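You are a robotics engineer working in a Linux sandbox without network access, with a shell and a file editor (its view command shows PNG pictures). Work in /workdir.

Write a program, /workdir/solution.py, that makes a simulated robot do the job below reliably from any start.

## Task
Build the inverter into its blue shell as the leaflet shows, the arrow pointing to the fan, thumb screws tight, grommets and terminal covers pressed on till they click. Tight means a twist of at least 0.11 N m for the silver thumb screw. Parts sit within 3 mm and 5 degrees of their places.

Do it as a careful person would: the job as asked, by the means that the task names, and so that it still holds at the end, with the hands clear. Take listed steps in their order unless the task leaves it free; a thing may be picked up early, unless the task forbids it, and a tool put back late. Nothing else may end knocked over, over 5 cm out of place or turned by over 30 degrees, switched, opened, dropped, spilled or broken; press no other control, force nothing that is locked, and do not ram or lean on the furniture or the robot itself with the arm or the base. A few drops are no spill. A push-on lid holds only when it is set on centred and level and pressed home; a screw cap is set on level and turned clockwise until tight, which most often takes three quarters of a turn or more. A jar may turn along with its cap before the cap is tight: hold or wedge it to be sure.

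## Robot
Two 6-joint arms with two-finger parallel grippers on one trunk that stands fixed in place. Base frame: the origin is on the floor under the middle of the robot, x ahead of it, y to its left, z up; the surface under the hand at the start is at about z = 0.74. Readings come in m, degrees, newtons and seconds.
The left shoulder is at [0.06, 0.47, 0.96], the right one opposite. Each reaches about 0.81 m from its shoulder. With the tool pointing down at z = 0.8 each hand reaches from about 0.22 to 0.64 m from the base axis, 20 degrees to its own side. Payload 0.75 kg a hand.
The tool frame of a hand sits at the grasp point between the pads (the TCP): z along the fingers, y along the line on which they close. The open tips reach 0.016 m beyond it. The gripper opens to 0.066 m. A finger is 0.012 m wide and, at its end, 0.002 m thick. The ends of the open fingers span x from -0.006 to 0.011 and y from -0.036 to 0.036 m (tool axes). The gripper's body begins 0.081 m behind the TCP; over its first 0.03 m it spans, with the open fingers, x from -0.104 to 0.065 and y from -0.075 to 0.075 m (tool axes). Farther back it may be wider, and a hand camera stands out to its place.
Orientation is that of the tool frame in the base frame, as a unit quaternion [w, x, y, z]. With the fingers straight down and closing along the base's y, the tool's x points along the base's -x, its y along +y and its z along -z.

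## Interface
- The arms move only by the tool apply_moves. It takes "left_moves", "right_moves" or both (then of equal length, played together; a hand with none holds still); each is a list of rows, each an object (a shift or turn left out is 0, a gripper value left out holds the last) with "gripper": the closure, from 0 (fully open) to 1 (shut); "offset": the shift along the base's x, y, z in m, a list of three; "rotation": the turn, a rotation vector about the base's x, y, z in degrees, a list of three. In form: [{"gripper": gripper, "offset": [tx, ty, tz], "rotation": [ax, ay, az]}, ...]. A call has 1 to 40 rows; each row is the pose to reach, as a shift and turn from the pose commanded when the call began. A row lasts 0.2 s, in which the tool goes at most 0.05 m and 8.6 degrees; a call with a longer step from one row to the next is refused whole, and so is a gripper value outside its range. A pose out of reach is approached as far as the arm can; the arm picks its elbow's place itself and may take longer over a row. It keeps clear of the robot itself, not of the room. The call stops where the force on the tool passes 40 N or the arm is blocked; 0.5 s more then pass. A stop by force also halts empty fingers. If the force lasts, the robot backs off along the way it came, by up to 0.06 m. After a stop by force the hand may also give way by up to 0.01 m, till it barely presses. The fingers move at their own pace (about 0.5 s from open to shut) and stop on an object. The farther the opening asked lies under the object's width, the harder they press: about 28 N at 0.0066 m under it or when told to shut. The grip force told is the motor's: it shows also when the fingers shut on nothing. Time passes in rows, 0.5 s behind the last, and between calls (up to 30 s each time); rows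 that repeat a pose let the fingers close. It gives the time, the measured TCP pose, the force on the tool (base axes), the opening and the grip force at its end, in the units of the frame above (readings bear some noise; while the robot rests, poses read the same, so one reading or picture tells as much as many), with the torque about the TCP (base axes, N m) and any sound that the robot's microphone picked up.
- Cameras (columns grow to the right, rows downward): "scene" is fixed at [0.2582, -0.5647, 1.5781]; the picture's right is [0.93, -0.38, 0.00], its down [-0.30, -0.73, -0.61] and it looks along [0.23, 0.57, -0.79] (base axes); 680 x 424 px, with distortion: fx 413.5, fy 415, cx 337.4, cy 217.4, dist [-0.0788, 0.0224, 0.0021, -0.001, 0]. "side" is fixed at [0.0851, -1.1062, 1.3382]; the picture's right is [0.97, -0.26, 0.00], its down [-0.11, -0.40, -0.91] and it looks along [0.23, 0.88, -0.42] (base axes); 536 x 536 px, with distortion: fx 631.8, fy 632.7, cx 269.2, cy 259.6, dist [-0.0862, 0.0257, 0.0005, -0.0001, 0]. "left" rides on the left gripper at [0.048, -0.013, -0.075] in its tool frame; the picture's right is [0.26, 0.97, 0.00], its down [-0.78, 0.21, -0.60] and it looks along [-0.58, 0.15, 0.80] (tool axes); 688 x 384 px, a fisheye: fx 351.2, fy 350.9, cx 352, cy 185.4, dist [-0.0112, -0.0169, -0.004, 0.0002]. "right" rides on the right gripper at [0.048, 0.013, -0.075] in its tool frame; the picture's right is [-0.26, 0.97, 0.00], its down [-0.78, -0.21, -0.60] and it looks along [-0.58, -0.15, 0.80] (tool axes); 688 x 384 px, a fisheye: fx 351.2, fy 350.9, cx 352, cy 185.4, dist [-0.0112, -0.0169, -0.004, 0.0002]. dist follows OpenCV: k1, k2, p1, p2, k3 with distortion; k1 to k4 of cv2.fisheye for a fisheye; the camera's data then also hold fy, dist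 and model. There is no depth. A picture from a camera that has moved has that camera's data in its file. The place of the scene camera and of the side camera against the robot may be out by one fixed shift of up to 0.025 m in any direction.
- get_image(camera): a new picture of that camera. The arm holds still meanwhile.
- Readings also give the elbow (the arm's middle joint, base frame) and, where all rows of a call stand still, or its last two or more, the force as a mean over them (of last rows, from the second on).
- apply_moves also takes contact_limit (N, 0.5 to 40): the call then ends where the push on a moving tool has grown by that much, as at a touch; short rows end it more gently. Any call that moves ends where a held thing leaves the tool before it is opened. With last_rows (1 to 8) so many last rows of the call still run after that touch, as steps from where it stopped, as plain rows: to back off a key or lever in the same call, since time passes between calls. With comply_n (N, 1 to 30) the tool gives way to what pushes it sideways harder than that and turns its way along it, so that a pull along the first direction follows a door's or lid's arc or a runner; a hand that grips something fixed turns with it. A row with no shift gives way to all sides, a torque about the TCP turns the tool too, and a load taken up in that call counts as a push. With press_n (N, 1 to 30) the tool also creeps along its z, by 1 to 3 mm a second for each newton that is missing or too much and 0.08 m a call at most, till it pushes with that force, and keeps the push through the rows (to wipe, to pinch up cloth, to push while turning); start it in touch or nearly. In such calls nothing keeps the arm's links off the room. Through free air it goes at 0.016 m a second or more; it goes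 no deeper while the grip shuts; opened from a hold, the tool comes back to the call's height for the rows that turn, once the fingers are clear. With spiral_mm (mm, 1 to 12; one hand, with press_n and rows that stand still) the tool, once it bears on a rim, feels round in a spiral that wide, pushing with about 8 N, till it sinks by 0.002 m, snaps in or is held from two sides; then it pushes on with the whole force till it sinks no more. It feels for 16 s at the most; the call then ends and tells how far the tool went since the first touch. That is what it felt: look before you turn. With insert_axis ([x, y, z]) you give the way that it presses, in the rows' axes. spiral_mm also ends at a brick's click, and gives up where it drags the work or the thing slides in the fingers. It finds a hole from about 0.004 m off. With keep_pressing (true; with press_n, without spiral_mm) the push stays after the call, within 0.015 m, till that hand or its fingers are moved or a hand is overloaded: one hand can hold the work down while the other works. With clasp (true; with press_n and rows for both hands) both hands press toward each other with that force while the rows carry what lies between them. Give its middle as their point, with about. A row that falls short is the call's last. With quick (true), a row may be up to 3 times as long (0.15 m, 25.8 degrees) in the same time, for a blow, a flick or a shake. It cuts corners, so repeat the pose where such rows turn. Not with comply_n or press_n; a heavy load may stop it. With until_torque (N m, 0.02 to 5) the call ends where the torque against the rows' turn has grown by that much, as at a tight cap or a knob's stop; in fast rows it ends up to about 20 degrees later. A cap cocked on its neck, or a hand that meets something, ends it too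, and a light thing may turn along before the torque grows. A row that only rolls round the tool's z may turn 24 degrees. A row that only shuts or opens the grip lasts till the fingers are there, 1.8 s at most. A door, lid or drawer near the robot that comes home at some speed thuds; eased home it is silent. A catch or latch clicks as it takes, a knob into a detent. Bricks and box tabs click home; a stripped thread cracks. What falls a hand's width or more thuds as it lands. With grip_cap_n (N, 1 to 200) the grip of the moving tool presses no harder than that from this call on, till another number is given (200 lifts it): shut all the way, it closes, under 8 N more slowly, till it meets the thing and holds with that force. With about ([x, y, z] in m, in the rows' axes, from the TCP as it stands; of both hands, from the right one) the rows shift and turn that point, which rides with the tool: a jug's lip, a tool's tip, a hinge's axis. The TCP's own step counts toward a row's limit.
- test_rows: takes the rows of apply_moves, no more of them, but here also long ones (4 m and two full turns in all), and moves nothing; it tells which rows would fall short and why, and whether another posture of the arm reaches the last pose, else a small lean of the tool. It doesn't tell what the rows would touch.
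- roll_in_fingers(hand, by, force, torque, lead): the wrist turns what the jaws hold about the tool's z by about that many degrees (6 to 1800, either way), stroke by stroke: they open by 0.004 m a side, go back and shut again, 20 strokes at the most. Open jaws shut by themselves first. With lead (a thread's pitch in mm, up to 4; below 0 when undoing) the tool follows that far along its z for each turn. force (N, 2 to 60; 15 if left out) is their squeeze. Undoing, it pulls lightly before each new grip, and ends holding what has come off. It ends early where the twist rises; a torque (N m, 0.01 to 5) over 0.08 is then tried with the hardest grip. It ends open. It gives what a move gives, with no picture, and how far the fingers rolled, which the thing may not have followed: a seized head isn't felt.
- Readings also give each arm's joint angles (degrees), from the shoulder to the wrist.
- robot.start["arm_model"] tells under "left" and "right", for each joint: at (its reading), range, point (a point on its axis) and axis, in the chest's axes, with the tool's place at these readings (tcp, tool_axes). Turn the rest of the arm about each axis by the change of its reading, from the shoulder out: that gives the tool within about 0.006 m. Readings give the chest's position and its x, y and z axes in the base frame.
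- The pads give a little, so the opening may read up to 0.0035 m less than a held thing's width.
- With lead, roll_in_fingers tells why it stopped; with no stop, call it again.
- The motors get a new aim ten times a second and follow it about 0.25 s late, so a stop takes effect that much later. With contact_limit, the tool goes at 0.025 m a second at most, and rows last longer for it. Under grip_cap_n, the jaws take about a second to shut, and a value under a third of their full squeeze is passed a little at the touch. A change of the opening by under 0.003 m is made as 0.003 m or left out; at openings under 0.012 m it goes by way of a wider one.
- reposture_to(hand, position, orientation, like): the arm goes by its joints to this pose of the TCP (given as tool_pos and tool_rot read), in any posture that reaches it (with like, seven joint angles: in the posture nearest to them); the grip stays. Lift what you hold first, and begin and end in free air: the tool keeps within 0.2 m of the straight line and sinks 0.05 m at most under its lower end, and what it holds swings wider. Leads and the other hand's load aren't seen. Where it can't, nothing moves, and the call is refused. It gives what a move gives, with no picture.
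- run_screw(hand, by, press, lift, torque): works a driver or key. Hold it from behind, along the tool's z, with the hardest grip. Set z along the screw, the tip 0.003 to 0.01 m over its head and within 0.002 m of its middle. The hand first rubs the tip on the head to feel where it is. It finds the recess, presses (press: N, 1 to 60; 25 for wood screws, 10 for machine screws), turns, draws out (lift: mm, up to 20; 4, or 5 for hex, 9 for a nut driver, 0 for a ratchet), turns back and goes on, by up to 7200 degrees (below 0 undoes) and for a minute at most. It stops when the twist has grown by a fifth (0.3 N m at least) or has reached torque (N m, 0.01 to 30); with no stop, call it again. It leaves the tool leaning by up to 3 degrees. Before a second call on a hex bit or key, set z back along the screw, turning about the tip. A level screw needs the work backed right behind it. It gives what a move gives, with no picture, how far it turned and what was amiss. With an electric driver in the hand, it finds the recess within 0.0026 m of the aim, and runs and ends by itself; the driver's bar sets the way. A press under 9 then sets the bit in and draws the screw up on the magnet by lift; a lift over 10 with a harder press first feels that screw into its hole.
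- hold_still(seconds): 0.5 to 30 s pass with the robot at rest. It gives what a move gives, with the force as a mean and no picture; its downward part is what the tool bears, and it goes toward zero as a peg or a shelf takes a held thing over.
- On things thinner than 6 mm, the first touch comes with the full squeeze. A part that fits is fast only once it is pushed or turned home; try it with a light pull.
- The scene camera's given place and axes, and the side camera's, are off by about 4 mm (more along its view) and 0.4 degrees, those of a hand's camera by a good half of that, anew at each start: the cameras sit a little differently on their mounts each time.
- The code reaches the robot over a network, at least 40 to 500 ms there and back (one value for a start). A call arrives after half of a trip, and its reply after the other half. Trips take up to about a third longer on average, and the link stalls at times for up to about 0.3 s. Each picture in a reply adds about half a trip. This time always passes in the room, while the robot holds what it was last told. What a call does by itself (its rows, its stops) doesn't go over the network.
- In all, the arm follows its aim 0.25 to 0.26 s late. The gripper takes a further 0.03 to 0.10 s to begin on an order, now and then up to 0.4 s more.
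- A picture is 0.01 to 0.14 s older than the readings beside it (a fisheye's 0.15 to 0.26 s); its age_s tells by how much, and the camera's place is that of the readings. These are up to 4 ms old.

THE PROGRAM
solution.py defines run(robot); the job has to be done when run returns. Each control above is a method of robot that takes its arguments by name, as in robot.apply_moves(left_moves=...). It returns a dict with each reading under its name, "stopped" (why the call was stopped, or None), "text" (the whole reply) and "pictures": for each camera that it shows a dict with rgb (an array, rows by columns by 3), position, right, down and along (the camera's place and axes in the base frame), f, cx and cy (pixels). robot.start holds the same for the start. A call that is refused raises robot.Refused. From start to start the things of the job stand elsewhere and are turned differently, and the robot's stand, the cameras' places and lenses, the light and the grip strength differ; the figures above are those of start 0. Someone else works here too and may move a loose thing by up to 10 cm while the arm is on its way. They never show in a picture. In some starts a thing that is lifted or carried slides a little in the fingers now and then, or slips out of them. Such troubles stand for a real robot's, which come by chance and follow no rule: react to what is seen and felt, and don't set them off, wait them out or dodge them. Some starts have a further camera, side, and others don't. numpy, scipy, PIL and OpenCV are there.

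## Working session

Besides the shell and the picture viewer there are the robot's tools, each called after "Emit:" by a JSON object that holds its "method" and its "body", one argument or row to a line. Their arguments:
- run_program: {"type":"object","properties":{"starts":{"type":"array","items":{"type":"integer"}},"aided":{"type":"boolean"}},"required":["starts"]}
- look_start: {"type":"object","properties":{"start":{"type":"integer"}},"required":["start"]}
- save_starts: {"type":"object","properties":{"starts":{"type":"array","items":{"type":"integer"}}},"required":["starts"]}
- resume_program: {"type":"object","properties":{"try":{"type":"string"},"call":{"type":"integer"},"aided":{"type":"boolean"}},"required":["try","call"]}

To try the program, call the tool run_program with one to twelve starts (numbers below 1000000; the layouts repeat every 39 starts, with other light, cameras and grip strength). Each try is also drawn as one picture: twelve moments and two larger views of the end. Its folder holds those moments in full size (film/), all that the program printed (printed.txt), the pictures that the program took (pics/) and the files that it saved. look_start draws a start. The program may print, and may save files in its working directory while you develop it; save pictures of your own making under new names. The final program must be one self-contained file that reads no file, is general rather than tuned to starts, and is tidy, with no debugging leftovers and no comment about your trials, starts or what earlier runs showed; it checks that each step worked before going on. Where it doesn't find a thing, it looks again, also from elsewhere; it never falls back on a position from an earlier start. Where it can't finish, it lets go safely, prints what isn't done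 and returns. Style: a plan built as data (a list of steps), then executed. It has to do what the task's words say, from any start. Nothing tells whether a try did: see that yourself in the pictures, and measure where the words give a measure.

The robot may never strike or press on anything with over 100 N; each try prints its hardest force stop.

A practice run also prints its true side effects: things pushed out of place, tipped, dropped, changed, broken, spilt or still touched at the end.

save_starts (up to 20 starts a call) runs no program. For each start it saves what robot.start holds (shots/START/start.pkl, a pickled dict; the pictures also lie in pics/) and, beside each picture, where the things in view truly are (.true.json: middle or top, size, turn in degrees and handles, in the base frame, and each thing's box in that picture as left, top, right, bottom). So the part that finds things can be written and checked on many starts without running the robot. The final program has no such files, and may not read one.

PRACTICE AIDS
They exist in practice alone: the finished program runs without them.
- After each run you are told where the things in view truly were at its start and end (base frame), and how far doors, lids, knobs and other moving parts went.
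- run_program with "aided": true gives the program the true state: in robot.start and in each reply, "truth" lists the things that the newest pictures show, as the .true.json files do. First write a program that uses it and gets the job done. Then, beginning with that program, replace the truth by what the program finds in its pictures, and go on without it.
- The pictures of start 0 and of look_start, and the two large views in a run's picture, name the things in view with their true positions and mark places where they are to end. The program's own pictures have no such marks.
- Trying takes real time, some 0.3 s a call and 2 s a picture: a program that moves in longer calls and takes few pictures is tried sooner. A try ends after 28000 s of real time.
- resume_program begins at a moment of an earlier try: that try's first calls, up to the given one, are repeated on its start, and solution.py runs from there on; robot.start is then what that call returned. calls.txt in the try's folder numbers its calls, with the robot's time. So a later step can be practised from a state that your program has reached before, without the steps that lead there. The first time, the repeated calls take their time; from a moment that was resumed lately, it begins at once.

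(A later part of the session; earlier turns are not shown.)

```bash
cd /workdir; cat src/l_ways.py; cat exp/hook.py
```

```text
# ---------------------------------------------------------------- choosing grasps, and sites at which to change them

@dataclass(frozen=True)
class Entry:
    """The `heights` at which a part may catch on its way in, and how true its `lead` must be there (`slack`, in mm and degrees).

    It goes in freely to the height `depth`. `rubs` are the forces and reaches with which it may be worked free; after each, it may stop
    higher by `give`. A narrow `hole` is looked for on its own. For a `level` push, the other hand has to hold the case.
    """
    heights: tuple
    hover: float
    lead: np.ndarray
    slack: tuple
    rubs: tuple = ((2, 1.5), (3.5, 2), (5, 2.5), (6.5, 3))
    hole: Face = None
    depth: float = -0.001
    give: float = 0.0004
    level: bool = False


Site = namedtuple("Site", "T fee host entry rest seat", defaults=[None])  # T: a part's pose there; fee: the cost of a stop there on the way
Leg = namedtuple("Leg", "thing arm grasp pick site place opener", defaults=[None])  # pick, place: the part's poses, spun to suit the grasp
FLAT_ENTRY = Entry((0.0,), 0.03, np.eye(4), (3, 3, 1.2, 1.5, 1.5, 8), rubs=())
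RACK_ENTRY = Entry((0.013,), 0.025, np.eye(4), (0.6, 0.6, 1.2, 1.5, 1.5, 1.5))
TOPPLING = {SCREW: resting(55, 11.3, 24), PAD: resting(45, 8.5, 24)}  # for a hand that cannot lay them quite flat


class Floor(Chart):
    """How much free bench there is round each spot."""

    def __init__(self, scenery):
        super().__init__((0.52, 0, TABLE), (0.42, 0.7), 2 * MM)
        free = np.pad(np.ones(np.subtract(self.points.shape[:2], 2), np.uint8), 1)
        for corners in by_height(scenery):
            self.fill(free, corners, 0)
        self.room = cv2.distanceTransform(free, cv2.DIST_L2, 5) * self.step

    def clearance(self, shape, poses):
        """How far a shape keeps from all else in each of many poses."""
        found = []
        for some in np.array_split(poses, 1 + len(poses) // 1000):
            cells = self.cells(shape.footprint @ some[:, :2, :3].transpose(0, 2, 1) + some[:, None, :2, 3]) + 0.5
            found.append(self.room.ravel()[np.ravel_multi_index(cells.astype(int).T, self.room.shape, "clip")].min(axis=0))
        return np.concatenate(found)


def level_poses(xs, ys, yaws):
    poses = np.tile([flat(0, 0, yaw) for yaw in yaws], (len(xs), len(ys), 1, 1, 1))
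    poses[..., 0, 3], poses[..., 1, 3] = xs[:, None, None], ys[:, None]
    return poses.reshape(-1, 4, 4)


def under(points, poses, margin):
    """Whether the case in each of many poses comes within a margin of each of some points."""
    x, y = np.moveaxis(np.abs((points[:, :2] - poses[:, None, :2, 3]) @ poses[:, :2, :2]) - margin, -1, 0)
    return (x < 0.118) & (y < 0.046) | (x < 0.095) & (y < 0.072 - margin / 3)


def in_the_way(cell, points, poses):
    """Whether the case in each of many poses would keep the hands from each of some points. Far off, they come in at a slant."""
    ways = np.array([(arm.chain.shoulder - points) * (1, 1, 0) for arm in cell.arms])
    way = ways[np.linalg.norm(ways, axis=2).argmin(axis=0), np.arange(len(points))]
    slant = np.clip(np.linalg.norm(way, axis=1, keepdims=True) - 0.55, 0, 0.08) * unit(way)
    return under(points, poses, 0.033) | under(points + slant, poses, 0.033)


def reach_costs(cell, grasps, poses):
    """What it costs to work at each pose of a part, for each arm and each grasp."""
    if len(poses) > 1 and len(poses) * len(grasps) > 30000:
        return np.vstack([reach_costs(cell, grasps, some) for some in np.array_split(poses, 2)])
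    tools = poses[..., None, :, :] @ np.array([g.T for g in grasps])
    tools[..., 2, 3] += 0.025
    leaning = (np.arccos(np.clip(-tools[..., 2, 2], -1, 1)) / 1.0) ** 2 + np.array([g.cost for g in grasps]) / 2
    return np.stack([effort(arm, tools, np.array([g.weight for g in grasps])) + leaning for arm in cell.arms], axis=-2)


def slant(grasp):
    """By how many degrees a grasp leans about its closing line; above zero, the camera comes over the part's top."""
    return round(np.degrees(np.arctan2(grasp.T[2, 0], -grasp.T[2, 2])))


def crowding(grasp, at, scenery, out=0.025 * Z, hover=0 * Z):
    """The cost of what stands near the open hand on a part at a pose, and on its ways from there; infinite if it touches.

    The part leaves by `out`, and is brought by way of `hover`.
    """
    T, (jaws, body) = at @ grasp.T, hand(grasp.opening)
    least = 0.006
    for away in (0 * Z, out / 3, out, -0.008 * T[:3, 2], -0.02 * T[:3, 2], -0.04 * T[:3, 2]):
        least = room([jaws], pose(away) @ T, scenery, least)
        if least < 0.0005:
            return np.inf
    behind = min(room([body], pose(away) @ T, scenery, 0.012) for away in (0 * Z, -0.04 * T[:3, 2], hover))
    return np.inf if behind < 0 else ((0.006 - least) / 0.005) ** 2 + ((0.012 - behind) / 0.012) ** 2


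def steadying(cell, arm, T, gap):
    """The cost and the grasp by which the other hand best holds the case by its fins while an arm's tool is at T."""
    at, best = cell.one(LOWER).pose, (np.inf, None)
    scenery = cell.scenery() + [(shape, T) for shape, _ in hand(gap)]
    costs = reach_costs(cell, FIN_GRASPS, at)[cell.arms.index(arm.partner)]
    for k in np.argsort(costs):
        if costs[k] < min(best[0], NEVER) and (cost := costs[k] + crowding(FIN_GRASPS[k], at, scenery)) < best[0]:
            best = cost, FIN_GRASPS[k]
    return best


def thrusting(cell, poses):
    """What it costs each arm to push along the level z of each of many poses. It does that most gently by turning its waist."""
    ways = [unit(np.cross(Z, poses[..., :3, 3] - arm.chain.shoulder)) for arm in cell.arms]
    return np.stack([(np.maximum(0, 0.8 - abs((way * poses[..., :3, 2]).sum(axis=-1))) / 0.25) ** 2 for way in ways], axis=-1)


def roomy(kind, seat):
    """Where the open hand must have room on a part that is built in. The liner is let go with the fingers nearly shut."""
    return shift(z=0.03) @ seat if kind is LINER else seat


def strewn(cell):
    """The small parts that lie about."""
    return [t for t in cell.things if t.kind.small and t.seat is None and not t.lost]


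def resting_sites(cell, things, at_once=False):
    """Where a part may be put down on the bench for a while. The outlet end leans on its sockets.

    Small parts can be cleared away for a shell, unless it has to be put down `at_once`; then a small part may also be tipped over.
    """
    kind, sites = things[0].kind, []
    moving = cell.riders(things[0]) if len(things) == 1 else []
    clearable = strewn(cell) if kind in (LOWER, UPPER) and not at_once else []
    floor, points = Floor(cell.scenery(moving + clearable) + cell.bounds), np.reshape([t.middle for t in clearable], (-1, 3))
    tipped = (kind.small or kind is PAD) and (at_once or kind is not SCREW and any(t.rest and t.rest.T[2, 2] < 0.8 for t in things))
    for rest in kind.fallen if kind in (FAN, OUTLET) else kind.rests[:1] + [TOPPLING.get(kind, kind.rests[-1])] * tipped:
        yaws = [0] if rest.turns == 1 else range(0, 360 if rest.lying else 360 // kind.sides, 30)
        apart = 0.035 if rest.lying else 0.025
        poses = level_poses(np.arange(0.225, 0.66, apart), np.arange(-0.4, 0.41, apart), yaws) @ rest.T
        fees = 2 + rest.lying + 3 * (kind is OUTLET) + 8 * (rest is TOPPLING.get(kind)) + 4 * under(points, poses, 0.025).sum(axis=1)
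        sites += [Site(T, fee + max(0, 1 - free / 0.05), cell.bench, FLAT_ENTRY, rest)
                  for T, fee, free in zip(poses, fees, floor.clearance(kind.shape, poses)) if free > 0.012]
    return sites


class Relay:
    """The ways by which the hands may get one of some like parts from where it lies to other sites, in one leg or more.

    `cost` has a row for each pose at each site, the parts' own sites first, and a column for each arm and grasp.
    """

    def __init__(self, cell, things, sites, slants=(-90, 90), grasps=None):
        self.cell, self.things, self.kind = cell, things, things[0].kind
        sunk = [min(0, headroom([(t.shape, np.eye(4))], t.pose)) for t in things]
        self.sites = [Site(shift(z=-z) @ t.pose, np.inf, None, None, t.rest) for t, z in zip(things, sunk)] + sites
        self.grasps, self.vetted = grasps or self.kind.grasps, set()
        like = {lying: self.kind.alike(np.eye(4), lying) for lying in (False, True)}
        poses = [site.T @ like[bool(site.rest and site.rest.lying)] for site in self.sites]
        counts = [len(p) for p in poses]
        self.poses, self.first = np.vstack(poses), np.cumsum([0] + counts[:-1])
        self.site = np.repeat(np.arange(len(counts)), counts)
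        self.fees = np.array([site.fee for site in self.sites])
        cost = reach_costs(cell, self.grasps, self.poses)
        for k, grasp in enumerate(self.grasps):
            corners = apply(grasp.T, np.vstack([shape.hull for shape, _ in hand(grasp.opening)]))
            cost[(self.poses[:, 2, :3] @ corners.T).min(axis=1) + self.poses[:, 2, 3] < TABLE - 0.0006, :, k] = np.inf
            if not slants[0] <= slant(grasp) <= slants[1]:
                cost[np.repeat([site.rest is None for site in self.sites], counts), :, k] = np.inf
        self.cost, self.openers = cost, {}
        if self.kind in (FAN, OUTLET):
            self.allow_retilt()

    def allow_retilt(self):
        """An end may be taken with another tilt, the `opener`, than that with which it is put in."""
        for k in range(len(self.grasps)):
            self.vet(0, k)
        taking = self.cost[0].copy()
        for side, (k, grasp) in itertools.product((0, 1), enumerate(self.grasps)):
            costs = taking[side] + [3 + abs(slant(g) - slant(grasp)) / 50 if g.T[1, 1] * grasp.T[1, 1] > 0 else np.inf for g in self.grasps]
            if costs.min() < taking[side, k]:
                self.cost[0, side, k], self.openers[0, side, k] = costs.min(), self.grasps[costs.argmin()]

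    def vet(self, row, k):
        """Count in what stands in the way of a grasp at a row's pose. Tells whether that had not been done yet."""
        if (row, k) in self.vetted:
            return False
        self.vetted.add((row, k))
        index, at = self.site[row], self.poses[row]
        site, thing = self.sites[index], self.things[min(index, len(self.things) - 1)]
        scenery = self.cell.scenery(self.cell.riders(thing) if site.host is None or len(self.things) == 1 else ())
        at, out = (roomy(self.kind, at), at[:3, 2]) if site.rest is None else (shift(z=0.002) @ at, Z)
        hover = site.entry.heights[0] + site.entry.hover if site.entry else 0
        tool = self.poses[row] @ self.grasps[k].T
        stops = np.array([pose(-0.003 * out) @ tool, tool @ shift(z=-0.04), pose(max(hover, self.kind.rise) * out) @ tool])
        self.cost[row, :, k] += [np.inf if np.isnan(arm.joints_for_all(stops)).any() else 0 for arm in self.cell.arms]
        crowded = crowding(self.grasps[k], at, scenery, self.kind.rise * out, hover * out)
        if np.isinf(crowded) and site.host is None and self.kind is PAD and site.rest:
            crowded = 6 + crowding(self.grasps[k], shift(z=site.rest.rise * MM) @ at, scenery, self.kind.rise * out)
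        self.cost[row, :, k] += crowded
        for side in np.flatnonzero(np.isfinite(self.cost[row, :, k])) if site.entry and site.entry.level else ():
            held = steadying(self.cell, self.cell.arms[side], tool, self.grasps[k].opening)[0]
            self.cost[row, side, k] += held / 2 + thrusting(self.cell, at)[side]
        return True

    def spread(self):
        """The least costs of getting a part to each row and into each grasp, and whence it comes in each case."""
        cost = self.cost.reshape(len(self.poses), -1)
        at = np.where(np.arange(len(self.sites)) < len(self.things), 0.0, np.inf)
        for _ in range(4):
            taking = at[self.site, None] + cost
            source, held = taking.argmin(axis=0), taking.min(axis=0)
            leaving = held + cost
            column, arrived = leaving.argmin(axis=1), leaving.min(axis=1)
            at = np.minimum(at, np.minimum.reduceat(arrived, self.first) + self.fees)
        return arrived, column, held, source

    def holds(self, vetted):
        """What it costs to have a part in each arm's hand in each grasp."""
        for row, k in np.argwhere(np.isfinite(self.cost[self.site < len(self.things)]).any(axis=1)) if vetted else ():
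            self.vet(row, k)
        return self.spread()[2].reshape(2, -1)

    def way(self, prices):
        """The cost and the legs of the best way to a site, given a price for ending at each."""
        prices = np.r_[np.full(len(self.things), np.inf), prices][self.site]
        for _ in range(1500):
            arrived, column, _, source = self.spread()
            row = (arrived + prices).argmin()
            total, legs = (arrived + prices)[row], []
            while np.isfinite(total) and (not legs or self.site[legs[0][0]] >= len(self.things)):
                if legs:
                    rows = np.flatnonzero(self.site == self.site[legs[0][0]])
                    row = rows[arrived[rows].argmin()]
                legs.insert(0, (source[column[row]], row, *divmod(column[row], len(self.grasps))))
            if not any([self.vet(row, k) for start, end, _, k in legs for row in (start, end)]):
                return total, [Leg(self.things[self.site[legs[0][0]]], self.cell.arms[arm], self.grasps[k], self.poses[start],
                                   self.sites[self.site[end]], self.poses[end], self.openers.get((start, arm, k)))
                               for start, end, arm, k in legs]
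        return np.inf, []

    def outlets(self, arm):
        """The legs by which an arm may put down the part that it holds: the easiest one for each sort of site."""
        side, away = self.cell.arms.index(arm), np.linalg.norm((self.poses - self.poses[0])[:, :2, 3], axis=1)
        prices = self.fees[self.site] + away / 0.15 + in_the_way(self.cell, self.poses[:, :3, 3], self.cell.one(LOWER).pose[None])[0]
        while np.isfinite(total := self.cost[:, side, 0] + prices).any():
            row = total.argmin()
            site = self.sites[self.site[row]]
            if not self.vet(row, 0):
                yield Leg(self.things[0], arm, self.grasps[0], self.poses[0], site, self.poses[row])
                prices[np.array([other.rest is site.rest for other in self.sites])[self.site]] = np.inf
import pickle,time as _time,traceback,glob,sys
np.set_printoptions(linewidth=200,precision=1,suppress=True)
SIX=np.array([1e3,1e3,1e3,57.3,57.3,57.3])
NOTE=['']; COUNT=[0]; LOG=open('log.txt','w'); CALLS={'n':0,'t':0,'truth':[]}; KEEP=True; CELL=[None]
def say(*a): print(*a,file=LOG); LOG.flush()
def note(*a): NOTE[0]=' '.join(str(x) for x in a); say(f'== t={CALLS["t"]:.0f} c={CALLS["n"]} cpu={_time.process_time():.0f}',NOTE[0])
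def short(t): return {'lower shell':'low','upper shell':'up','circuit board':'board','thermal pad':'pad','fan end':'fan','outlet end':'out','grommet':'gro','thumb screw':'scr','red cover':'red','black cover':'blk'}.get(t.name,t.name)+(str(CELL[0].all(t.kind).index(t)) if t.kind.count>1 else '')
def true_near(t):
    key=t.name.split()[-1] if t.kind in(BOARD,PAD,SCREW,RED_COVER,BLACK_COVER) else t.name.split()[0]
    c=[x for x in CALLS['truth'] if key in x['name']]
    if not c: return ''
    x=min(c,key=lambda x:norm(np.array(x['centre'])-t.middle)); return f"true{(np.array(x['centre'])*1e3).round()} y{x['yaw']} t{x['tilt']}"
def true_off(t):
    key=t.name.split()[-1] if t.kind in(BOARD,PAD,SCREW,RED_COVER,BLACK_COVER) else t.name.split()[0]
    c=[x for x in CALLS['truth'] if key in x['name']]; L=[x for x in CALLS['truth'] if 'lower' in x['name']]
    if not c or not L or t.seat is None: return true_near(t)
    x=min(c,key=lambda x:norm(np.array(x['centre'])-t.middle)); L=L[0]
    d=apply(turn(Z,-L['yaw']),np.subtract(x['centre'],L['centre']))+LOWER.shape.middle-apply(t.seat,t.shape.middle)
    return f"TRUEOFF{d*1e3} y{(x['yaw']-L['yaw']+45)%90-45:.0f} t{x['tilt']}"
def where(t): return f'{short(t)}{(t.middle*1e3).round()} y{heading(t.pose[:3,0]):.0f} t{angle_between(t.pose[:3,2],Z):.0f}' if not t.lost else short(t)+' lost'
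class Spy:
    def __init__(s,robot): s.r=robot; s.start=robot.start; s.Refused=robot.Refused
    def __getattr__(s,name):
        def call(**k):
            try: r=getattr(s.r,name)(**k)
            except s.Refused as e: say('   !! REFUSED',name,e); CALLS['n']+=1; raise
            CALLS['n']+=1; CALLS['t']=r.get('time',CALLS['t'])
            if CALLS['t']>LIMIT: raise SystemError('time limit')
            if name=='get_image': CALLS['truth']=r.get('truth',[])
            extra=[l for l in r['text'].split('\n') if l and not l.startswith(('time','left_','right_','left joints','right joints','chest','stops so far','truth'))]
            if extra and name!='get_image': say('   !!',r.get('time'),' | '.join(extra)[:300])
            return r
        return call
def _overlay(view,items,scale=1.5):
    im=cv2.resize((255*(view.rgb[:,:,::-1]/255.)**.75).astype(np.uint8),None,fx=scale,fy=scale,interpolation=cv2.INTER_CUBIC)
    for shape,T,col in items:
        Tc=inv(view.T)@T; P=apply(Tc,shape.samples[shape.outline(inv(Tc)[:3,3]),:3]); uv=((view.pixels(P[P[:,2]>.01])+.5)*scale).astype(int)
        uv=uv[(uv>=0).all(1)&(uv<im.shape[1::-1]).all(1)]; im[uv[:,1],uv[:,0]]=col
    return im
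def around(owner,name):
    def deco(f):
        old=getattr(owner,name) if owner else globals()[name]
        new=lambda *a,**k: f(old,*a,**k)
        setattr(owner,name,new) if owner else globals().__setitem__(name,new)
    return deco
@around(Cell,'observe')
def _(old,self,arm,*a,**k):
    before={t:t.pose for t in self.things}; tool=arm.tool.pose
    v=old(self,arm,*a,**k); COUNT[0]+=1; v.n=COUNT[0]
    def mv(t): return norm((apply(inv(arm.tool.pose)@t.pose,t.shape.middle)-apply(inv(tool)@before[t],t.shape.middle)))*1e3
    say(f' o{COUNT[0]} {arm.side[0]} '+' '.join(f'{short(t)}:{f.cover:.2f}/{mv(t):.1f}' for t,f in v.fits.items())+' | '+' '.join(f'{short(t)}:{f.cover:.2f}({f.seen})' for t,f in v.missed.items() if f.seen>12))
    pickle.dump(dict(T=v.T,M=arm.camera.T,gap=arm.gap,side=arm.side,things=[(t.name,t.pose) for t in self.things],fits=[self.things.index(t) for t in v.fits],missed=[self.things.index(t) for t in v.missed],note=NOTE[0],time=CALLS['t'],tool=arm.tool.pose,load=arm.load and self.things.index(arm.load),pic=CALLS['pic'],greys=arm.greys,truth=CALLS['truth'],bounds=[([o.corners*1e3 for o in sh.solids],T) for sh,T in self.bounds]),open(f'o{COUNT[0]:03d}.pkl','wb'))
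    return v
@around(Arm,'take')
def _(old,self,picture): CALLS['pic']=dict(picture,rgb=cv2.imencode('.png',picture['rgb'],[16,1])[1]); return old(self,picture)
N=[0]; NUD=open('nudges.txt','w'); STE=open('steers.txt','w')
@around(Arm,'settle')
def _(old,self,goal,spot,*a,**k):
    N[0]=0; r=old(self,goal,spot,*a,**k); say(f' s n={N[0]} left={r:.2f}',-twist(inv(self.tool.pose@spot)@goal)*SIX); return r
@around(Arm,'nudge')
def _(old,self,step):
    q=self.q; old(self,step); N[0]+=1; NUD.write(' '.join(f'{x:.3f}' for x in np.r_[N[0],step,self.q-q,self.bias,self.drag])+'\n'); NUD.flush()
@around(Arm,'steer')
def _(old,self,path,gap=None,free=True):
    q=self.q; b=self.bias.copy(); d=self.drag.copy(); old(self,path,gap,free); late=path[-1]-([q]+list(path))[len(path)//2]
    if free: STE.write(self.side+' '+(short(self.load) if self.load else '-')+' '+' '.join(f'{x:.3f}' for x in np.r_[path[-1],late,self.q-path[-1],b,d])+'\n'); STE.flush()
def _trouble(self,*a):
    Exception.__init__(self,*a); say('   TROUBLE',a,'@',' < '.join(f.name for f in traceback.extract_stack()[-2:-14:-1] if f.name not in('_','<lambda>')))
Trouble.__init__=_trouble
@around(None,'search')
def _(old,views,kind,*a):
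    r=old(views,kind,*a); say('  search',kind.name,' '.join(f'{m.score:.2f}/{m.gain*1e6:.0f}@{m.T[0,3]:.3f},{m.T[1,3]:.3f}' for m in r)); return r
@around(None,'inspect')
def _(old,cell,thing,kind,spot,level):
    note('inspect',thing.name,spot*1e3,level); old(cell,thing,kind,spot,level); say('  ->',where(thing),true_near(thing))
@around(None,'oriented')
def _(old,views,thing,T):
    say('  match',thing.name,round(sys._getframe(2).f_locals['found'].score,2)); return old(views,thing,T)
@around(None,'locate_case')
def _(old,cell):
    c=cell.one(LOWER); w=where(c); old(cell); say('  located',w,'->',where(c),true_near(c))
@around(Cell,'measure_in')
def _(old,self,view,things,*a):
    old(self,view,things,*a)
    if sys._getframe(2).f_code.co_name=='inspect': say('  fit',[round(f.cover,2) for f in view.fits.values()],[round(f.cover,2) for f in view.missed.values()])
@around(None,'close_in')
def _(old,cell,leg):
    a=leg.arm; note('take',where(leg.thing),a.side,'tilt',slant(leg.grasp),'w',leg.grasp.width,'q',a.joints_for(leg.pick@leg.grasp.T)); old(cell,leg)
    say('  shut',f'{a.gap:.1f}',twist(inv(leg.thing.pose@leg.grasp.T@TIPS)@a.tool.pose@TIPS)*SIX,where(leg.thing),true_near(leg.thing))
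@around(None,'lift')
def _(old,cell,leg):
    old(cell,leg); say('  inhand',f'{leg.arm.gap:.1f}',twist(leg.grasp.T@leg.thing.T)*SIX)
@around(Berth,'approach')
def _(old,self):
    note('bring',short(self.thing),'to','seat' if self.site.seat is not None else 'bench' if self.host is self.cell.bench else 'strip',(self.host.pose@self.place)[:3,3]*1e3,'q',self.arm.joints_for(self.goal(0))); old(self)
def _state(b,tag): say(f'  {tag}',b.off*SIX,'F',b.arm.force,f'gap {b.arm.gap:.1f}')
@around(Berth,'aim')
def _(old,self):
    p=self.place; old(self); t=self.thing
    say('  aim',twist(inv(p)@self.place)[:2]*1e3,'inhand',twist(self.arm.leg.grasp.T@t.T)*SIX,where(t),true_near(t))
@around(Berth,'enter')
def _(old,self,h): old(self,h); _state(self,f'entered {h}')
@around(Berth,'sink')
def _(old,self,h): r=old(self,h); _state(self,f'sunk {r}'); return r
@around(None,'press')
def _(old,b,home,point,most,*a):
    arm=b.arm; play=arm.play; row=[]
    def spy(*a,**k):
        try: play(*a,**k)
        finally: row.append(f'{arm.force@b.axis:.0f}/{norm(arm.force):.0f}:{1e3*b.axis@(apply(arm.tool.pose,point)-apply(home,point)):.1f}')
    arm.play=spy
    try: return old(b,home,point,most,*a)
    finally: del arm.play; say('  press',most,' '.join(row),b.clicked)
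@around(None,'poke')
def _(old,b): note('poke',short(b.thing)); old(b)
@around(Berth,'seen')
def _(old,self):
    r=old(self); say('  result',short(self.thing),r,self.off*SIX,true_off(self.thing)); return r
@around(None,'wind')
def _(old,arm,angle,*a):
    q5=arm.q[5]; T0=arm.tool.pose; r=old(arm,angle,*a); say(f'  wind {angle:.0f}',r,f'got {abs(arm.q[5]-q5):.0f} gap {arm.gap:.1f} moved',(arm.tool.pose-T0)[:3,3]*1e3); return r
@around(None,'bears_twist')
def _(old,arm): r=old(arm); say('  bears',r); return r
@around(None,'review')
def _(old,cell,thing):
    if thing.berth: note('review',short(thing)); old(cell,thing)
@around(None,'retilt')
def _(old,cell,leg): note('retilt',slant(leg.opener),'->',slant(leg.grasp)); old(cell,leg)
@around(None,'put_back')
def _(old,cell,arm): note('put back',short(arm.load),twist(arm.leg.grasp.T@arm.load.T)*SIX); old(cell,arm)
@around(None,'take_head')
def _(old,b,angle): r=old(b,angle); say('  head',b.off[:3]*1e3,true_off(b.thing)); return r
@around(Berth,'rub')
def _(old,self,*a): h=self.off[2]*1e3; old(self,*a); _state(self,f'rub {a[0]} from {h:.1f}')
@around(None,'slide')
def _(old,cell,move):
    note('slide to',move.leg.place[:2,3],round(heading(move.leg.place[:3,0])),len(move.sweep)); old(cell,move); say('  slid',where(move.leg.thing),true_near(move.leg.thing))
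@around(None,'seek')
def _(old,cell,thing): note('seek',short(thing)); r=old(cell,thing); say('  sought',where(thing),true_near(thing)); return r
# ---- checkpoints
def _names():
    K=[k for k in globals().values() if isinstance(k,Kind)]; return {k.name:k for k in K},[s for st in PLAN for s in st.seats]
def checkpoint(cell):
    K,seats=_names(); F=cell.belief.frames
    if any(a.load for a in cell.arms): return
    d=dict(P=cell.belief.P,bounds=[([o.corners*1e3 for o in sh.solids],T,sh.spacing*1e3) for sh,T in cell.bounds],count=COUNT[0],skip=MINE,n=CALLS['n'],time=CALLS['t'],
      frames=[(f.T,F.index(f.parent) if f.parent else None) for f in F],
      things=[(t.name,next((i for i,r in enumerate([*t.kind.rests,*t.kind.fallen]) if r is t.rest),None),next((i for i,s in enumerate(seats) if s is t.seat),None),t.watched,t.haunts) for t in cell.things],
      arms=[(a.joints.offset,a.q,a.aim,a.aim_known,a.bias,a.drag,a.greys) for a in cell.arms])
    pickle.dump(d,open(f'ck{CALLS["n"]:04d}.pkl','wb')); say('CHECKPOINT',CALLS['n'],CALLS['t'])
def restore(cell,d):
    K,seats=_names()
    for name,r,s,w,ls in d['things']:
        t=cell.add(K[name]); t.rest=None if r is None else [*t.kind.rests,*t.kind.fallen][r]; t.seat=None if s is None else seats[s]; t.watched=w; t.haunts=ls
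    F=cell.belief.frames
    for f,(T,p) in zip(F,d['frames']): f.T=T; f.parent=None if p is None else F[p]
    for a,x in zip(cell.arms,d['arms']): a.joints.offset,a.joints.q,a.aim,a.aim_known,a.bias,a.drag,a.greys=x
    up=cell.one(UPPER)
    if up.seat is not None: up.T=up.seat@shift(x=twist(inv(up.seat)@up.T)[0]); up.watched=False; cell.one(LOWER).shape=joined([cell.one(LOWER),up])
    cell.belief.P=d['P']; cell.bounds=[(Shape([Solid(o,'any') for o in sh],sp),T) for sh,T,sp in d['bounds']]; COUNT[0]=d['count']; CALLS['n']=d['n']
@around(None,'stand_case')
def _(old,cell,*a): checkpoint(cell); note('plan'); old(cell,*a)
@around(None,'fetch')
def _(old,cell,step): checkpoint(cell); return old(cell,step)
RESUME=[None]
@around(None,'calibrate')
def _(old,cell):
    CELL[0]=cell
    if not RESUME[0]: old(cell)
@around(None,'survey')
def _(old,cell):
    if RESUME[0]: return restore(cell,RESUME[0])
    old(cell); note('surveyed',' '.join(where(t) for t in cell.things))
SKIP=eval(open('/workdir/exp/skip.txt').read())
@around(None,'carry_out')
def _(old,cell,stances,steps):
    name=steps[0].kind.name
    if name in MINE: return
    if name+'/2' in MINE: steps[0].seats=steps[0].seats[1:3]; steps[0].__dict__.pop('fitting',None)
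    TROUBLES[0]=0
    try: old(cell,stances,steps)
    except (Trouble,Enough,cell.robot.Refused) as e: print('FAILED',name,e); say('FAILED',name,e); TROUBLES[0]=-9; clear_away(cell)
    say('STEP',name,f'{CALLS["t"]:.0f}')
class Enough(Exception): pass
TROUBLES=[0]
@around(None,'clear_away')
def _(old,cell):
    TROUBLES[0]+=1
    if TROUBLES[0]>5 and sys._getframe(2).f_code.co_name=='carry_out': raise Enough('enough')
    old(cell)
_print=print
def print(*a,**k):
    if k or not str(a[0]).startswith(('Done','Trying')): _print(*a,**k)
MINE=[]; LIMIT=4600
@around(None,'run')
def _(old,robot):
    if robot.start['time']>0:
        for f in sorted(glob.glob('/workdir/runs/*/ck*.pkl'))[::-1]:
            d=pickle.load(open(f,'rb'))
            if all(np.abs(np.delete(robot.start[s+'_joint angles'],2)-x[1]).max()<.6 for s,x in zip(('left','right'),d['arms'])) and abs(d['time']-robot.start['time'])<3: RESUME[0]=d; say('resumed',f); break
        else: print('no checkpoint',robot.start['time']); return
        robot.start['pictures']=pickle.load(open('/workdir/shots/0/start.pkl','rb'))['pictures']
    else:
        for s,names in SKIP.items():
            if norm(np.subtract(pickle.load(open(f'/workdir/shots/{s}/start.pkl','rb'))['left_tool_pos'],robot.start['left_tool_pos']))<1e-3: MINE.extend(names)
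    if RESUME[0]: MINE.extend(RESUME[0].get('skip',[]))
    try:
        old(Spy(robot)); CALLS['truth']=robot.get_image(camera='scene').get('truth',[])
        for t in CELL[0].things:
            if t.seat is not None: say('FINAL',short(t),true_off(t))
    except Exception: say(traceback.format_exc()); print(traceback.format_exc()[-300:])
    import resource; note('end rss',resource.getrusage(0).ru_maxrss//1024)
@around(None,'find_bore')
def _(old,view,hole,expected):
    r=old(view,hole,expected); e=apply(inv(hole),view.T[:3,3]); say('  bore',r[:2]*1e3,'expected',apply(inv(hole),expected)[:2]*1e3,f'a{angle_between(e,Z):.0f} d{norm(e)*1e3:.0f}'); return r
@around(Berth,'touch_down')
def _(old,self):
    T=self.thing.T; old(self); say('  touch',twist(inv(T)@self.thing.T)[:3]*1e3,where(self.thing),true_near(self.thing))
```

```bash
cd /workdir; cat src/h_arm.py; cat src/m_stance.py
```

```text
# ---------------------------------------------------------------- driving an arm

STIFFNESS = np.array([2.4, 4.6, 4.0, 0.7, 2.3, 0.15])  # N m for each degree
JUMP = np.array([0.18, 0.2, 0.3, 0.25, 0.45, 0.35])  # degrees by which each joint slips as it breaks free
CHANCE = np.random.default_rng(0)


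class Arm:
    """One arm. `q` is where its joints are read, `aim` where they were told to go, `tool` where the fingers truly are."""

    def __init__(self, robot, side, belief):
        self.robot, self.side, self.chain = robot, side, Chain(side)
        self.joints = Joints(belief, self.chain, np.delete(robot.start[side + "_joint angles"], 2))
        self.tool = Frame(belief, self.joints, np.eye(4), doubt(0.8, 0.3))
        self.clicked = self.busy = False
        self.read(robot.start)
        mount = inv(self.chain.forward(self.q)) @ View(robot.start["pictures"][side]).T
        self.camera = Frame(belief, self.tool, mount, doubt([2.5, 2.5, 4.0], 0.25))
        self.aim, self.aim_known = self.q.copy(), False
        self.bias, self.drag = np.zeros(6), np.zeros(6)
        self.load = self.leg = self.partner = self.view = None
        self.greys, self.spoilt, self.clockwise = [], [], self.chain.sense * np.eye(6)[5]

    @property
    def q(self):
        return self.joints.q

    def read(self, reply):
        self.reply = reply
        self.clicked |= any(line.startswith("heard") and ("snap" in line or "click" in line) for line in reply["text"].splitlines())
        self.gap = reply[self.side + "_finger_gap"] / MM
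        self.force, self.moment = (np.array(reply[self.side + key]) for key in ("_contact_force", "_moment"))
        w, x, y, z = reply[self.side + "_tool_rot"]
        self.note(pose(reply[self.side + "_tool_pos"], Rotation.from_quat([x, y, z, w]).as_matrix()),
                  np.delete(reply[self.side + "_joint angles"], 2))

    def note(self, T, q):
        """Take in the tool's pose as read. What the offsets leave unexplained fades as the posture changes."""
        for _ in range(2):
            J = self.chain.jacobian(q) / np.array([1e-4] * 3 + [1e-3] * 3)[:, None]
            now = self.chain.forward(q)
            miss = np.r_[(T - now)[:3, 3] / 1e-4, now[:3, :3] @ twist(inv(now) @ T)[3:] / 1e-3]
            q = q + np.linalg.solve(J.T @ J + np.eye(6) / 0.1 ** 2, J.T @ miss)
        moved = norm((q - self.q) * (1, 1, 1, 0.5, 0.5, 0.3))
        kept = np.exp(-moved / 40)
        self.tool.T = untwist(kept * twist(self.tool.T))
        self.tool.loosen((1 - kept ** 2) * doubt(0.9, 0.35) + min(1.0, moved) * doubt(0.12, 0.05), kept)
        self.joints.q = q

    def joints_for_all(self, poses):
        """The readings at which the fingers truly have each of these poses; NaN where they cannot."""
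        return self.chain.inverse(poses @ inv(self.tool.T)) - self.joints.offset

    def joints_for(self, T):
        q = self.joints_for_all(T)
        return None if np.isnan(q[0]) else q

    def reach(self, T):
        q = self.joints_for(T)
        if q is None:
            raise Trouble("a place is out of the %s arm's reach" % self.side)
        return q

    def pose_at(self, q):
        return self.chain.forward(q + self.joints.offset) @ self.tool.T

    # ---- moving

    def lead(self, q, strain):
        """The aim that holds joints at q against weight, with a share of each one's friction (-1 to 1) taken up."""
        sag, friction = lag(self.chain, q)
        return q - sag - self.bias + (friction + self.drag) * strain

    def aims_for(self, path):
        """The aims that take the joints along a path, and leave them at its end with no strain."""
        aims, q, strain = [], self.q, np.zeros(6)
        for goal in path:
            strain, q = np.clip(strain + (goal - q) / 0.1, -1, 1), goal
            aims.append(self.lead(goal, strain))
        return aims + [aims[-1], self.lead(q, 0)]

    def rows_for(self, aims):
        first, rows = self.chain.forward(self.aim), []
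        for T in map(self.chain.forward, aims):
            rows.append({"offset": (T - first)[:3, 3].tolist(), "rotation": np.degrees(twist(T @ inv(first))[3:]).tolist()})
        return rows

    def play(self, aims, gap=None, **options):
        """Send joint aims as rows, splitting those that are too long. The fingers close at once, and open only on arrival."""
        steps = []
        for a, b in zip([self.aim] + list(aims), aims):
            metres, degrees = gap_between(self.chain.forward(a), self.chain.forward(b))
            rolling = self.aim_known and not (a - b)[:5].any()
            rows = abs(a - b)[5] / 22.0 if rolling else max(metres / 0.046, degrees / 8.0, abs(a - b)[5] / 12.0)
            steps += list(np.linspace(a, b, 2 + int(rows))[1:])
        while steps:
            now, steps = steps[:40], steps[40:]
            rows = self.rows_for(now)
            if gap is not None and (gap < self.gap or not steps):
                for row in rows if gap < self.gap else rows[-5:]:
                    row["gripper"] = float(np.clip(1 - gap / FINGER_TRAVEL, 0, 1))
            self.read(self.robot.apply_moves(**{self.side + "_moves": rows}, **options))
            self.aim = np.array(now[-1])
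            hitch = self.reply["stopped"] or "hand out of reach" in self.reply["text"] and "kept back by the robot's own limits"
            if hitch:
                for arm in (self, self.partner):
                    arm.read(self.reply)
                    arm.lose_aim()
                if self.load and "left the tool" in hitch:
                    self.drop()
                raise Stopped("the %s hand was %s" % (self.side, hitch))

    def lose_aim(self):
        """The robot has set the aim by itself; it can only be guessed until the next absolute order."""
        self.aim, self.aim_known = self.lead(self.q, 0), False

    def regain_aim(self):
        if not self.aim_known:
            self.swing_to(self.q)

    def relax(self):
        """Stay here, and press on nothing."""
        self.play([self.lead(self.q, 0)] * 2)

    def unload(self):
        self.load, self.busy, self.bias, self.drag = None, False, np.zeros(6), np.zeros(6)

    def drop(self):
        """Give the load up for lost."""
        self.load.lose()
        self.unload()
        self.grip(self.leg.grasp.opening)

    @property
    def touches(self):
        """Whether something bears the hand up. Of the force's parts, only the vertical one is told well enough."""
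        return self.force[2] > 7

    def steer(self, path, gap=None, free=True):
        """Take the joints along a path. In free air, what they fall short by is allowed for from then on."""
        start = self.q
        self.play(self.aims_for(path), gap)
        miss, late = self.q - path[-1], path[-1] - ([start] + list(path))[len(path) // 2]
        if free and np.abs(miss).max() > 4:
            self.aim_known, self.bias = False, np.zeros(6)
            raise Stopped("the %s hand has not got where it was sent" % self.side)
        if free and not self.touches:
            sure = (np.abs(late) > 0.3) & (late * (path[-1] - start) > 0)
            self.bias += np.where(sure, np.where(np.abs(miss) > 0.4, 0.8, 0.35) * miss, 0)

    def line(self, goal, pace=0.025):
        """Joints along the straight line to a pose, slowing towards its end."""
        start = self.tool.pose
        metres, degrees = gap_between(start, goal)
        whole = left = max(metres, degrees * 4 * MM, 0.1 * MM)
        path = []
        while left > 0:
            left = max(0.0, left - np.clip(0.45 * left, 0.8 * MM, pace))
            path.append(self.reach(blend(start, goal, 1 - left / whole)))
        return path

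    def glide(self, goal, gap=None, pace=0.025, free=True):
        self.steer(self.line(goal, pace), gap, free)

    def draw_back(self, distance):
        self.glide(self.tool.pose @ shift(z=-distance), pace=0.012, free=False)

    def leverage(self, spot):
        """The twist of a frame on the tool for each degree of each joint, and the degrees that take it a metre along its z.

        One joint alone keeps it truest. A second one joins in only where the first would lead it too far aside.
        """
        J = adjoint(inv(self.tool.T @ spot)) @ self.joints.slope()[:, self.joints.slot]
        way = np.eye(6)[max((0, 1, 2, 4), key=lambda j: abs(unit(J[:3, j])[2]))]
        if abs(unit(J[:3] @ way)[2]) < 0.8:
            pairs = (J[:3] * np.isin(range(6), pair) for pair in itertools.combinations(range(5), 2))
            way = max((np.linalg.solve(A.T @ A + MM ** 2 * np.eye(6), A[2]) for A in pairs), key=J[2].dot)
        return J, way / (J[2] @ way)

    def nudge(self, step):
        """Move joints by a little, and learn from how far they got."""
        goal, way = self.q + step, np.sign(step)
        count = int(np.clip(np.abs(step).max() / 0.25, 1, 5))
        self.play([self.lead(q, way) for q in np.linspace(self.q, goal, count + 1)[1:]] + [self.lead(goal, way), self.lead(goal, 0)])
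        miss = np.clip(self.q - goal, -1, 1) * np.abs(way) * (not self.touches)
        self.bias += 0.35 * miss
        self.drag = np.clip(self.drag - 0.25 * miss * way, -0.15, 0.8)

    def settle(self, goal, spot, slack, short=0.0, tries=10):
        """Bring a frame on the tool to `short` above its goal, on the arc by which `advance` goes there.

        `slack` is the miss that will do, in mm and degrees. Joints slip by jumps, so this takes some tries.
        Returns the miss that is left, in units of the slack.
        """
        scale = np.r_[np.array(slack[:3]) * MM, np.radians(slack[3:])]
        for k in range(tries + 1):
            J, way = self.leverage(spot)
            slide = np.eye(6) - np.outer(J @ way * (1, 1, 0, 1, 1, 1), np.eye(6)[2]) * (short > 0)
            miss = (slide @ twist(inv(self.tool.pose @ spot) @ goal) + (0, 0, short, 0, 0, 0)) / scale
            if np.abs(miss).max() < 1 + 0.1 * k or k == tries or self.touches:
                return np.abs(miss).max()
            J = slide @ J / scale[:, None]
            moving = CHANCE.random((3000, 6)) < 0.5
            A = J * moving[:, None]
            steps = np.linalg.solve(A.transpose(0, 2, 1) @ A + 0.3 * np.eye(6), (miss @ A)[..., None])[..., 0]
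            steps += moving * CHANCE.normal(size=steps.shape) * JUMP * CHANCE.random((len(steps), 1))
            steps[np.abs(steps) < 0.7 * JUMP] = 0
            cost = ((miss - steps @ J.T) ** 2).sum(axis=1) + (steps != 0) @ (0.2 * JUMP * np.linalg.norm(J, axis=0)) ** 2
            self.nudge(steps[np.argmin(cost + 0.3 * (steps ** 2).sum(axis=1) + 1e3 * ~steps.any(axis=1))])

    def advance(self, spot, distance):
        """Move a frame on the tool a little way down its z."""
        self.play(self.aims_for(np.linspace(self.q, self.q - self.leverage(spot)[1] * distance, 4)[1:]))

    def swing_to(self, q):
        """Go to joints through free air by an absolute order, after which the aim is known."""
        aim = self.lead(q, np.clip((q - self.q) / 0.5, -1, 1))
        T = self.chain.forward(aim)
        x, y, z, w = Rotation.from_matrix(T[:3, :3]).as_quat()
        self.read(self.robot.reposture_to(hand=self.side, position=T[:3, 3].tolist(), orientation=[w, x, y, z],
                                          like=np.insert(aim, 2, 0).tolist()))
        self.aim, self.aim_known = aim, True

    def grip(self, gap, **options):
        """Open or shut the fingers to a gap in mm."""
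        self.play([self.aim] * 2, gap, **options)

    def yielding(self, force, point):
        """By how many degrees the aims must lead the joints for a force (base axes) at a point of the tool (tool axes)."""
        J = np.degrees(self.chain.jacobian(self.q + self.joints.offset))
        return J.T @ np.r_[force, np.cross(self.tool.pose[:3, :3] @ point, force)] / STIFFNESS

    def tremor(self, spot, reach, rows):
        """Changes of the aims that shake a frame on the tool by `reach`, and end in a rest.

        Only the pitch is stiff enough to keep a part sliding; meanwhile the rolls sweep it sideways.
        """
        lever, beats = np.linalg.norm(self.leverage(spot)[0][:3], axis=0), 2 * np.pi * (np.arange(rows) + 0.5)
        waves = np.c_[np.zeros((rows, 3)), np.sin(beats / rows) * (min(reach / lever[3], 1.5) + 0.3),
                      np.sign(np.sin(beats / 4)) * (reach / lever[4] + 0.5), np.sin(beats / 8)]
        return np.pad(waves, ((1, 2), (0, 0)))

    def rub(self, goal, spot, force, reach):
        """Press a frame on the tool down its z and rub it about, so that it slips in where it has caught."""
        q, down = self.reach(goal), -(goal @ spot)[:3, 2]
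        strain = np.clip((self.reach(pose(0.01 * down) @ goal) - q) / 0.4, -1, 1) * (1, 1, 1, 0, 0, 0)
        self.play(self.lead(q, strain) + self.yielding(force * down, spot[:3, 3]) + self.tremor(spot, reach, 16))

    # ---- seeing

    def take(self, picture):
        """A picture of this hand's camera, placed as well as is known, with the fingers masked."""
        view = self.view = View(picture, self.greys)
        view.arm, view.reply, view.q, view.fingers = self, self.reply, self.q, fingers(round(self.gap * 2) / 2)
        view.frame, view.T = self.camera, self.camera.pose
        width, height = view.size
        rays = view.rays(np.stack(np.meshgrid(np.arange(1, width, 3), np.arange(1, height, 3)), -1))
        own = self.camera.T
        hidden = (view.fingers.cast(own[:3, 3], rays @ own[:3, :3].T)[1] >= 0) | (rays[:, 2] < 0.5)
        hidden = cv2.resize(hidden.reshape((height + 1) // 3, -1).astype(np.uint8), (width, height), interpolation=cv2.INTER_NEAREST)
        view.clear = 1 - cv2.dilate(hidden, np.ones((5, 5), np.uint8))
        return view

    def picture(self):
        return self.robot.get_image(camera=self.side)["pictures"][self.side]

    def sight_fingers(self, picture):
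        """Find how the camera sits on the hand from the open fingers in its picture. Tells whether they were seen."""
        view = View(picture)
        view.frame = self.camera
        return measure(view, self.tool, fingers(round(self.gap * 2) / 2), floor=doubt(0.1, 0.1), least=0.3)[1]


# ---------------------------------------------------------------- choosing where the case stands

Move = namedtuple("Move", "cost sweep leg")  # sweep: the poses that the case passes through on this leg
UPPER_SEAT = shift(z=0.03)
FIN_GRASPS = [g._replace(T=UPPER_SEAT @ g.T) for x in (0, -45, 45)
              for g in pinches((x, 0, 42), (Y, -Y), 41.6, 8, (0, 22, -22, 42, -42), 14, abs(x) / 150)]
WALL_GRASPS = [g for x, y in ((-27, -44.5), (36, 44.5), (42, 44.5))
               for g in pinches((x, y, 29.6), (Y, -Y), 3, 12, (0, 22, -22, 42, -42), cost=abs(x) / 150)]
END_GRASPS = [g for x in (0, -62, 62) for y in (-44.5, 44.5) for g in pinches((x, y, 29.6), (Y, -Y), 3, 12, (0, 25, -25, 45, -45), cost=abs(x) / 100)]
NEVER = 50.0  # the cost of what cannot be done


def levelled(T):
    return flat(T[0, 3], T[1, 3], heading(T[:3, 0]))


def free_seats(cell, step):
    return [seat for seat in step.seats if not any(t.seat is seat for t in cell.things)]


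def loose(cell, kind):
    return [t for t in cell.all(kind) if t.seat is None]


def built_before(kind):
    """The shapes and poses that make up the case when the turn of a kind of part comes."""
    steps = itertools.takewhile(lambda step: step.kind is not kind, PLAN)
    return [(LOWER.shape, np.eye(4))] + [(step.kind.shape, seat) for step in steps for seat in step.seats]


def finishing(cell, step, poses):
    """What it costs to make a step's part fast in each of many poses."""
    if step.finish is None:
        return np.zeros(len(poses))
    return np.min([reach_costs(cell, [step.finish], poses @ spin) for spin in spins(np.eye(4), 3)], axis=(0, 2, 3))


def tightness(clearance):
    return np.where(clearance < 0.008, np.inf, np.maximum(0, 1 - clearance / 0.025))


def strides(A, B):
    """How much of a move it is from each of many poses on the bench to another."""
    turned = np.arccos(np.clip((A[..., :2, 0] * B[..., :2, 0]).sum(axis=-1), -1, 1))
    return np.hypot(np.linalg.norm((A - B)[..., :2, 3], axis=-1) / 0.2, turned)


class Slides:
    """The ways of dragging the case, as a graph with a node for each stance and for each grasp that is within reach there."""

    def __init__(self, poses, neighbours, cost, hindrance):
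        self.count = count = len(poses)
        usable = (cost < 3.5) & np.isfinite(hindrance)[:, None]
        stance, column = np.nonzero(usable)
        self.stance, self.column = np.r_[np.arange(count), stance], np.r_[np.full(count, -1), column]
        node = count - 1 + np.cumsum(usable).reshape(usable.shape)
        (a, b), source = neighbours, len(self.stance)
        pair, k = np.nonzero(usable[a] & usable[b])
        toll = strides(poses[a], poses[b])[pair] * (1 + 0.6 * cost[a[pair], k] + 0.3 * hindrance[a[pair]])
        edges = [(node[a[pair], k], node[b[pair], k], toll), (stance, node[usable], cost[usable] / 2),
                 (node[usable], stance, 2 + cost[usable] / 2), (np.full(count, source), np.arange(count), np.ones(count))]
        start, end, weight = map(np.concatenate, zip(*edges))
        self.graph = coo_matrix((weight + 1e-6, (start, end)), (source + 1,) * 2).tocsr()

    def costs(self, prices):
        """The least cost from each stance, given a price for ending at each."""
        self.graph.data[-self.count:] = prices + 1e-6
        far, self.next = dijkstra(self.graph, indices=len(self.stance), return_predecessors=True, limit=prices.min() + 2 * NEVER)
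        return far[:self.count]

    def first_leg(self):
        """The arm and grasp, and the stances, of the first leg from the last stance under the latest prices."""
        nodes = [self.next[self.count - 1]]
        while nodes[-1] >= self.count:
            nodes.append(self.next[nodes[-1]])
        return self.column[nodes[0]], self.stance[nodes[:-1]]


class Stances:
    """The poses in which the case has room on the bench, and what the steps of the job cost in each.

    `barred` lists steps with poses of the case in which there turned out to be no way to do them.
    """

    def __init__(self, cell):
        self.cell, self.tables, self.barred = cell, {}, []
        grid = np.arange(0.3, 0.66, 0.01), np.arange(-0.36, 0.37, 0.02), np.arange(0, 360, 15)
        poses = level_poses(*grid)
        clearance = Floor([(t.shape, t.pose) for t in cell.things if not t.kind.grasps and not t.lost] + cell.bounds).clearance(LOWER.shape, poses)
        free = np.isfinite(tightness(clearance))
        self.grid, self.tight = poses[free], tightness(clearance[free])
        index = np.where(free, np.cumsum(free) - 1, -1).reshape([len(g) for g in grid])
        index = np.pad(index, ((1, 1), (1, 1), (0, 0)), constant_values=-1)
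        ways = [way for way in itertools.product((-1, 0, 1), repeat=3) if 0 < np.abs(way).sum() < 3]
        pairs = np.hstack([(index.ravel(), np.roll(index, way, (0, 1, 2)).ravel()) for way in ways])
        self.neighbours = pairs[:, (pairs >= 0).all(axis=0)]
        self.handles = {kind: [g._replace(cost=g.cost + c) for g in grasps if (c := crowding(g, np.eye(4), built_before(kind))) < 2]
                        for kind, grasps in ((BOARD, END_GRASPS), (UPPER, WALL_GRASPS), (BLACK_COVER, FIN_GRASPS))}

    def table(self, key, costs):
        """Costs at all stances and, in a last row, where the case stands now."""
        if key not in self.tables:
            self.tables[key] = costs(self.grid)
        return np.vstack([self.tables[key], costs(self.poses[-1:])])

    def grasping(self, grasps):
        return self.table(id(grasps), lambda poses: reach_costs(self.cell, grasps, poses).reshape(len(poses), -1))

    def filling(self, step, seat):
        """What filling a seat costs at each stance, for each arm and grasp."""
        def costs(poses):
            cost = np.full((len(poses), 2, len(step.kind.grasps)), np.inf)
            for at, k, snug in step.fitting[id(seat)]:
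                stops = [at] + [at @ shift(z=step.entry.heights[0] + step.entry.hover)] * step.entry.level
                reach = np.max([reach_costs(self.cell, [step.kind.grasps[k]], poses @ stop)[..., 0] for stop in stops], axis=0)
                cost[..., k] = np.minimum(cost[..., k], snug + reach)
            return cost + finishing(self.cell, step, poses @ seat)[:, None, None]

        if not step.entry.level:
            return self.table(id(seat), costs)
        holding = self.grasping(FIN_GRASPS).reshape(len(self.poses), 2, -1).min(axis=2)[:, ::-1]
        return self.table(id(seat), costs) + (holding / 2 + thrusting(self.cell, self.poses @ seat))[..., None]

    def move(self, steps, stuck):
        """The move of the case that best serves the steps to come, or None if it had better stay.

        The steps are gone through backwards, to find what the rest of the job costs from each stance, later moves included.
        """
        cell, case, here = self.cell, self.cell.one(LOWER), len(self.grid)
        self.poses = np.vstack([self.grid, levelled(case.pose)[None]])
        near = np.flatnonzero(strides(self.grid, self.poses[here]) < 0.25)
        neighbours = np.hstack([self.neighbours, (near, np.full(len(near), here))])
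        later, hindrance, handles, radius = 0, np.r_[self.tight, 0], None, np.r_[np.full(here, 0.3), 0.12]
        for step in steps[::-1]:
            parts, seats = loose(cell, step.kind), free_seats(cell, step)
            barred = sum((NEVER * (strides(self.poses, T) < radius) for failed, T in self.barred if failed is step), 0 * radius)
            for part in parts:
                if part in stuck:
                    hindrance[:-1] += np.where(under(part.middle[None], self.grid, 0.015)[:, 0], np.inf, 0)
                    barred += NEVER * in_the_way(cell, part.middle[None], self.poses)[:, 0]
                elif part.kind.small:
                    hindrance[:-1] += 1.5 * in_the_way(cell, part.middle[None], self.grid)[:, 0]
                elif part.parent is None:
                    hindrance[:-1] += tightness(Floor([(part.shape, part.pose)]).clearance(LOWER.shape, self.grid))
            handles = self.handles.get(step.kind, handles)
            slides = Slides(self.poses, neighbours, self.grasping(handles), hindrance)
            lifts = self.grasping(LOWER.grasps).reshape(here + 1, 2, -1).min(axis=2) + (0 if step.light else np.inf)
            held = Relay(cell, parts, resting_sites(cell, parts)).holds(vetted=step is steps[0])
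            costs = [np.minimum((self.filling(step, seat) + held).min(axis=(1, 2)), NEVER) for seat in seats]
            onward = {(): later}
            for left in (c for n in range(len(seats)) for c in itertools.combinations(range(len(seats)), n + 1)):
                value = np.min([costs[k] + onward[tuple(j for j in left if j != k)] for k in left], axis=0) + barred * (len(left) == 1)
                prices = value + hindrance
                landed = (prices[:, None] + lifts).min(axis=0)
                lifted = 2 + (lifts + np.minimum(landed, landed[::-1] + 2 + lifts.sum(axis=1).min())).min(axis=1)
                dragged = slides.costs(np.minimum(prices, lifted)) + 1.5 * step.light + step.unsteady * (len(left) == len(step.seats))
                later = onward[left] = np.minimum(value, np.minimum(lifted, dragged))
        if lifted[here] < min(value[here] - 0.3, dragged[here]):
            move, dragged = self.lift(prices[:-1]), slides.costs(prices) + 1.5
            if move and move.cost < min(value[here], dragged[here] + 2):
                return move
        if dragged[here] > value[here] - 0.3:
            return None
        column, path = slides.first_leg()
        arm, k = divmod(column, len(handles))
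        site = Site(self.poses[path[-1]], 0, cell.bench, None, LOWER.rests[0])
        return Move(dragged[here], self.poses[path], Leg(case, cell.arms[arm], handles[k], self.poses[here], site, site.T))

    def lift(self, prices):
        """The best way to carry the case to a stance."""
        cell, case = self.cell, self.cell.one(LOWER)
        best = np.argsort(prices + self.grasping(LOWER.grasps)[:-1].min(axis=1))[:400]
        sites = resting_sites(cell, [case])
        goals = [Site(T, np.inf, cell.bench, FLAT_ENTRY, LOWER.rests[0]) for T in self.grid[best]]
        cost, legs = Relay(cell, [case], sites + goals).way(np.r_[np.full(len(sites), np.inf), prices[best] + 1.2])
        return Move(cost, np.array([leg.place for leg in legs]), legs[0]) if legs else None
```

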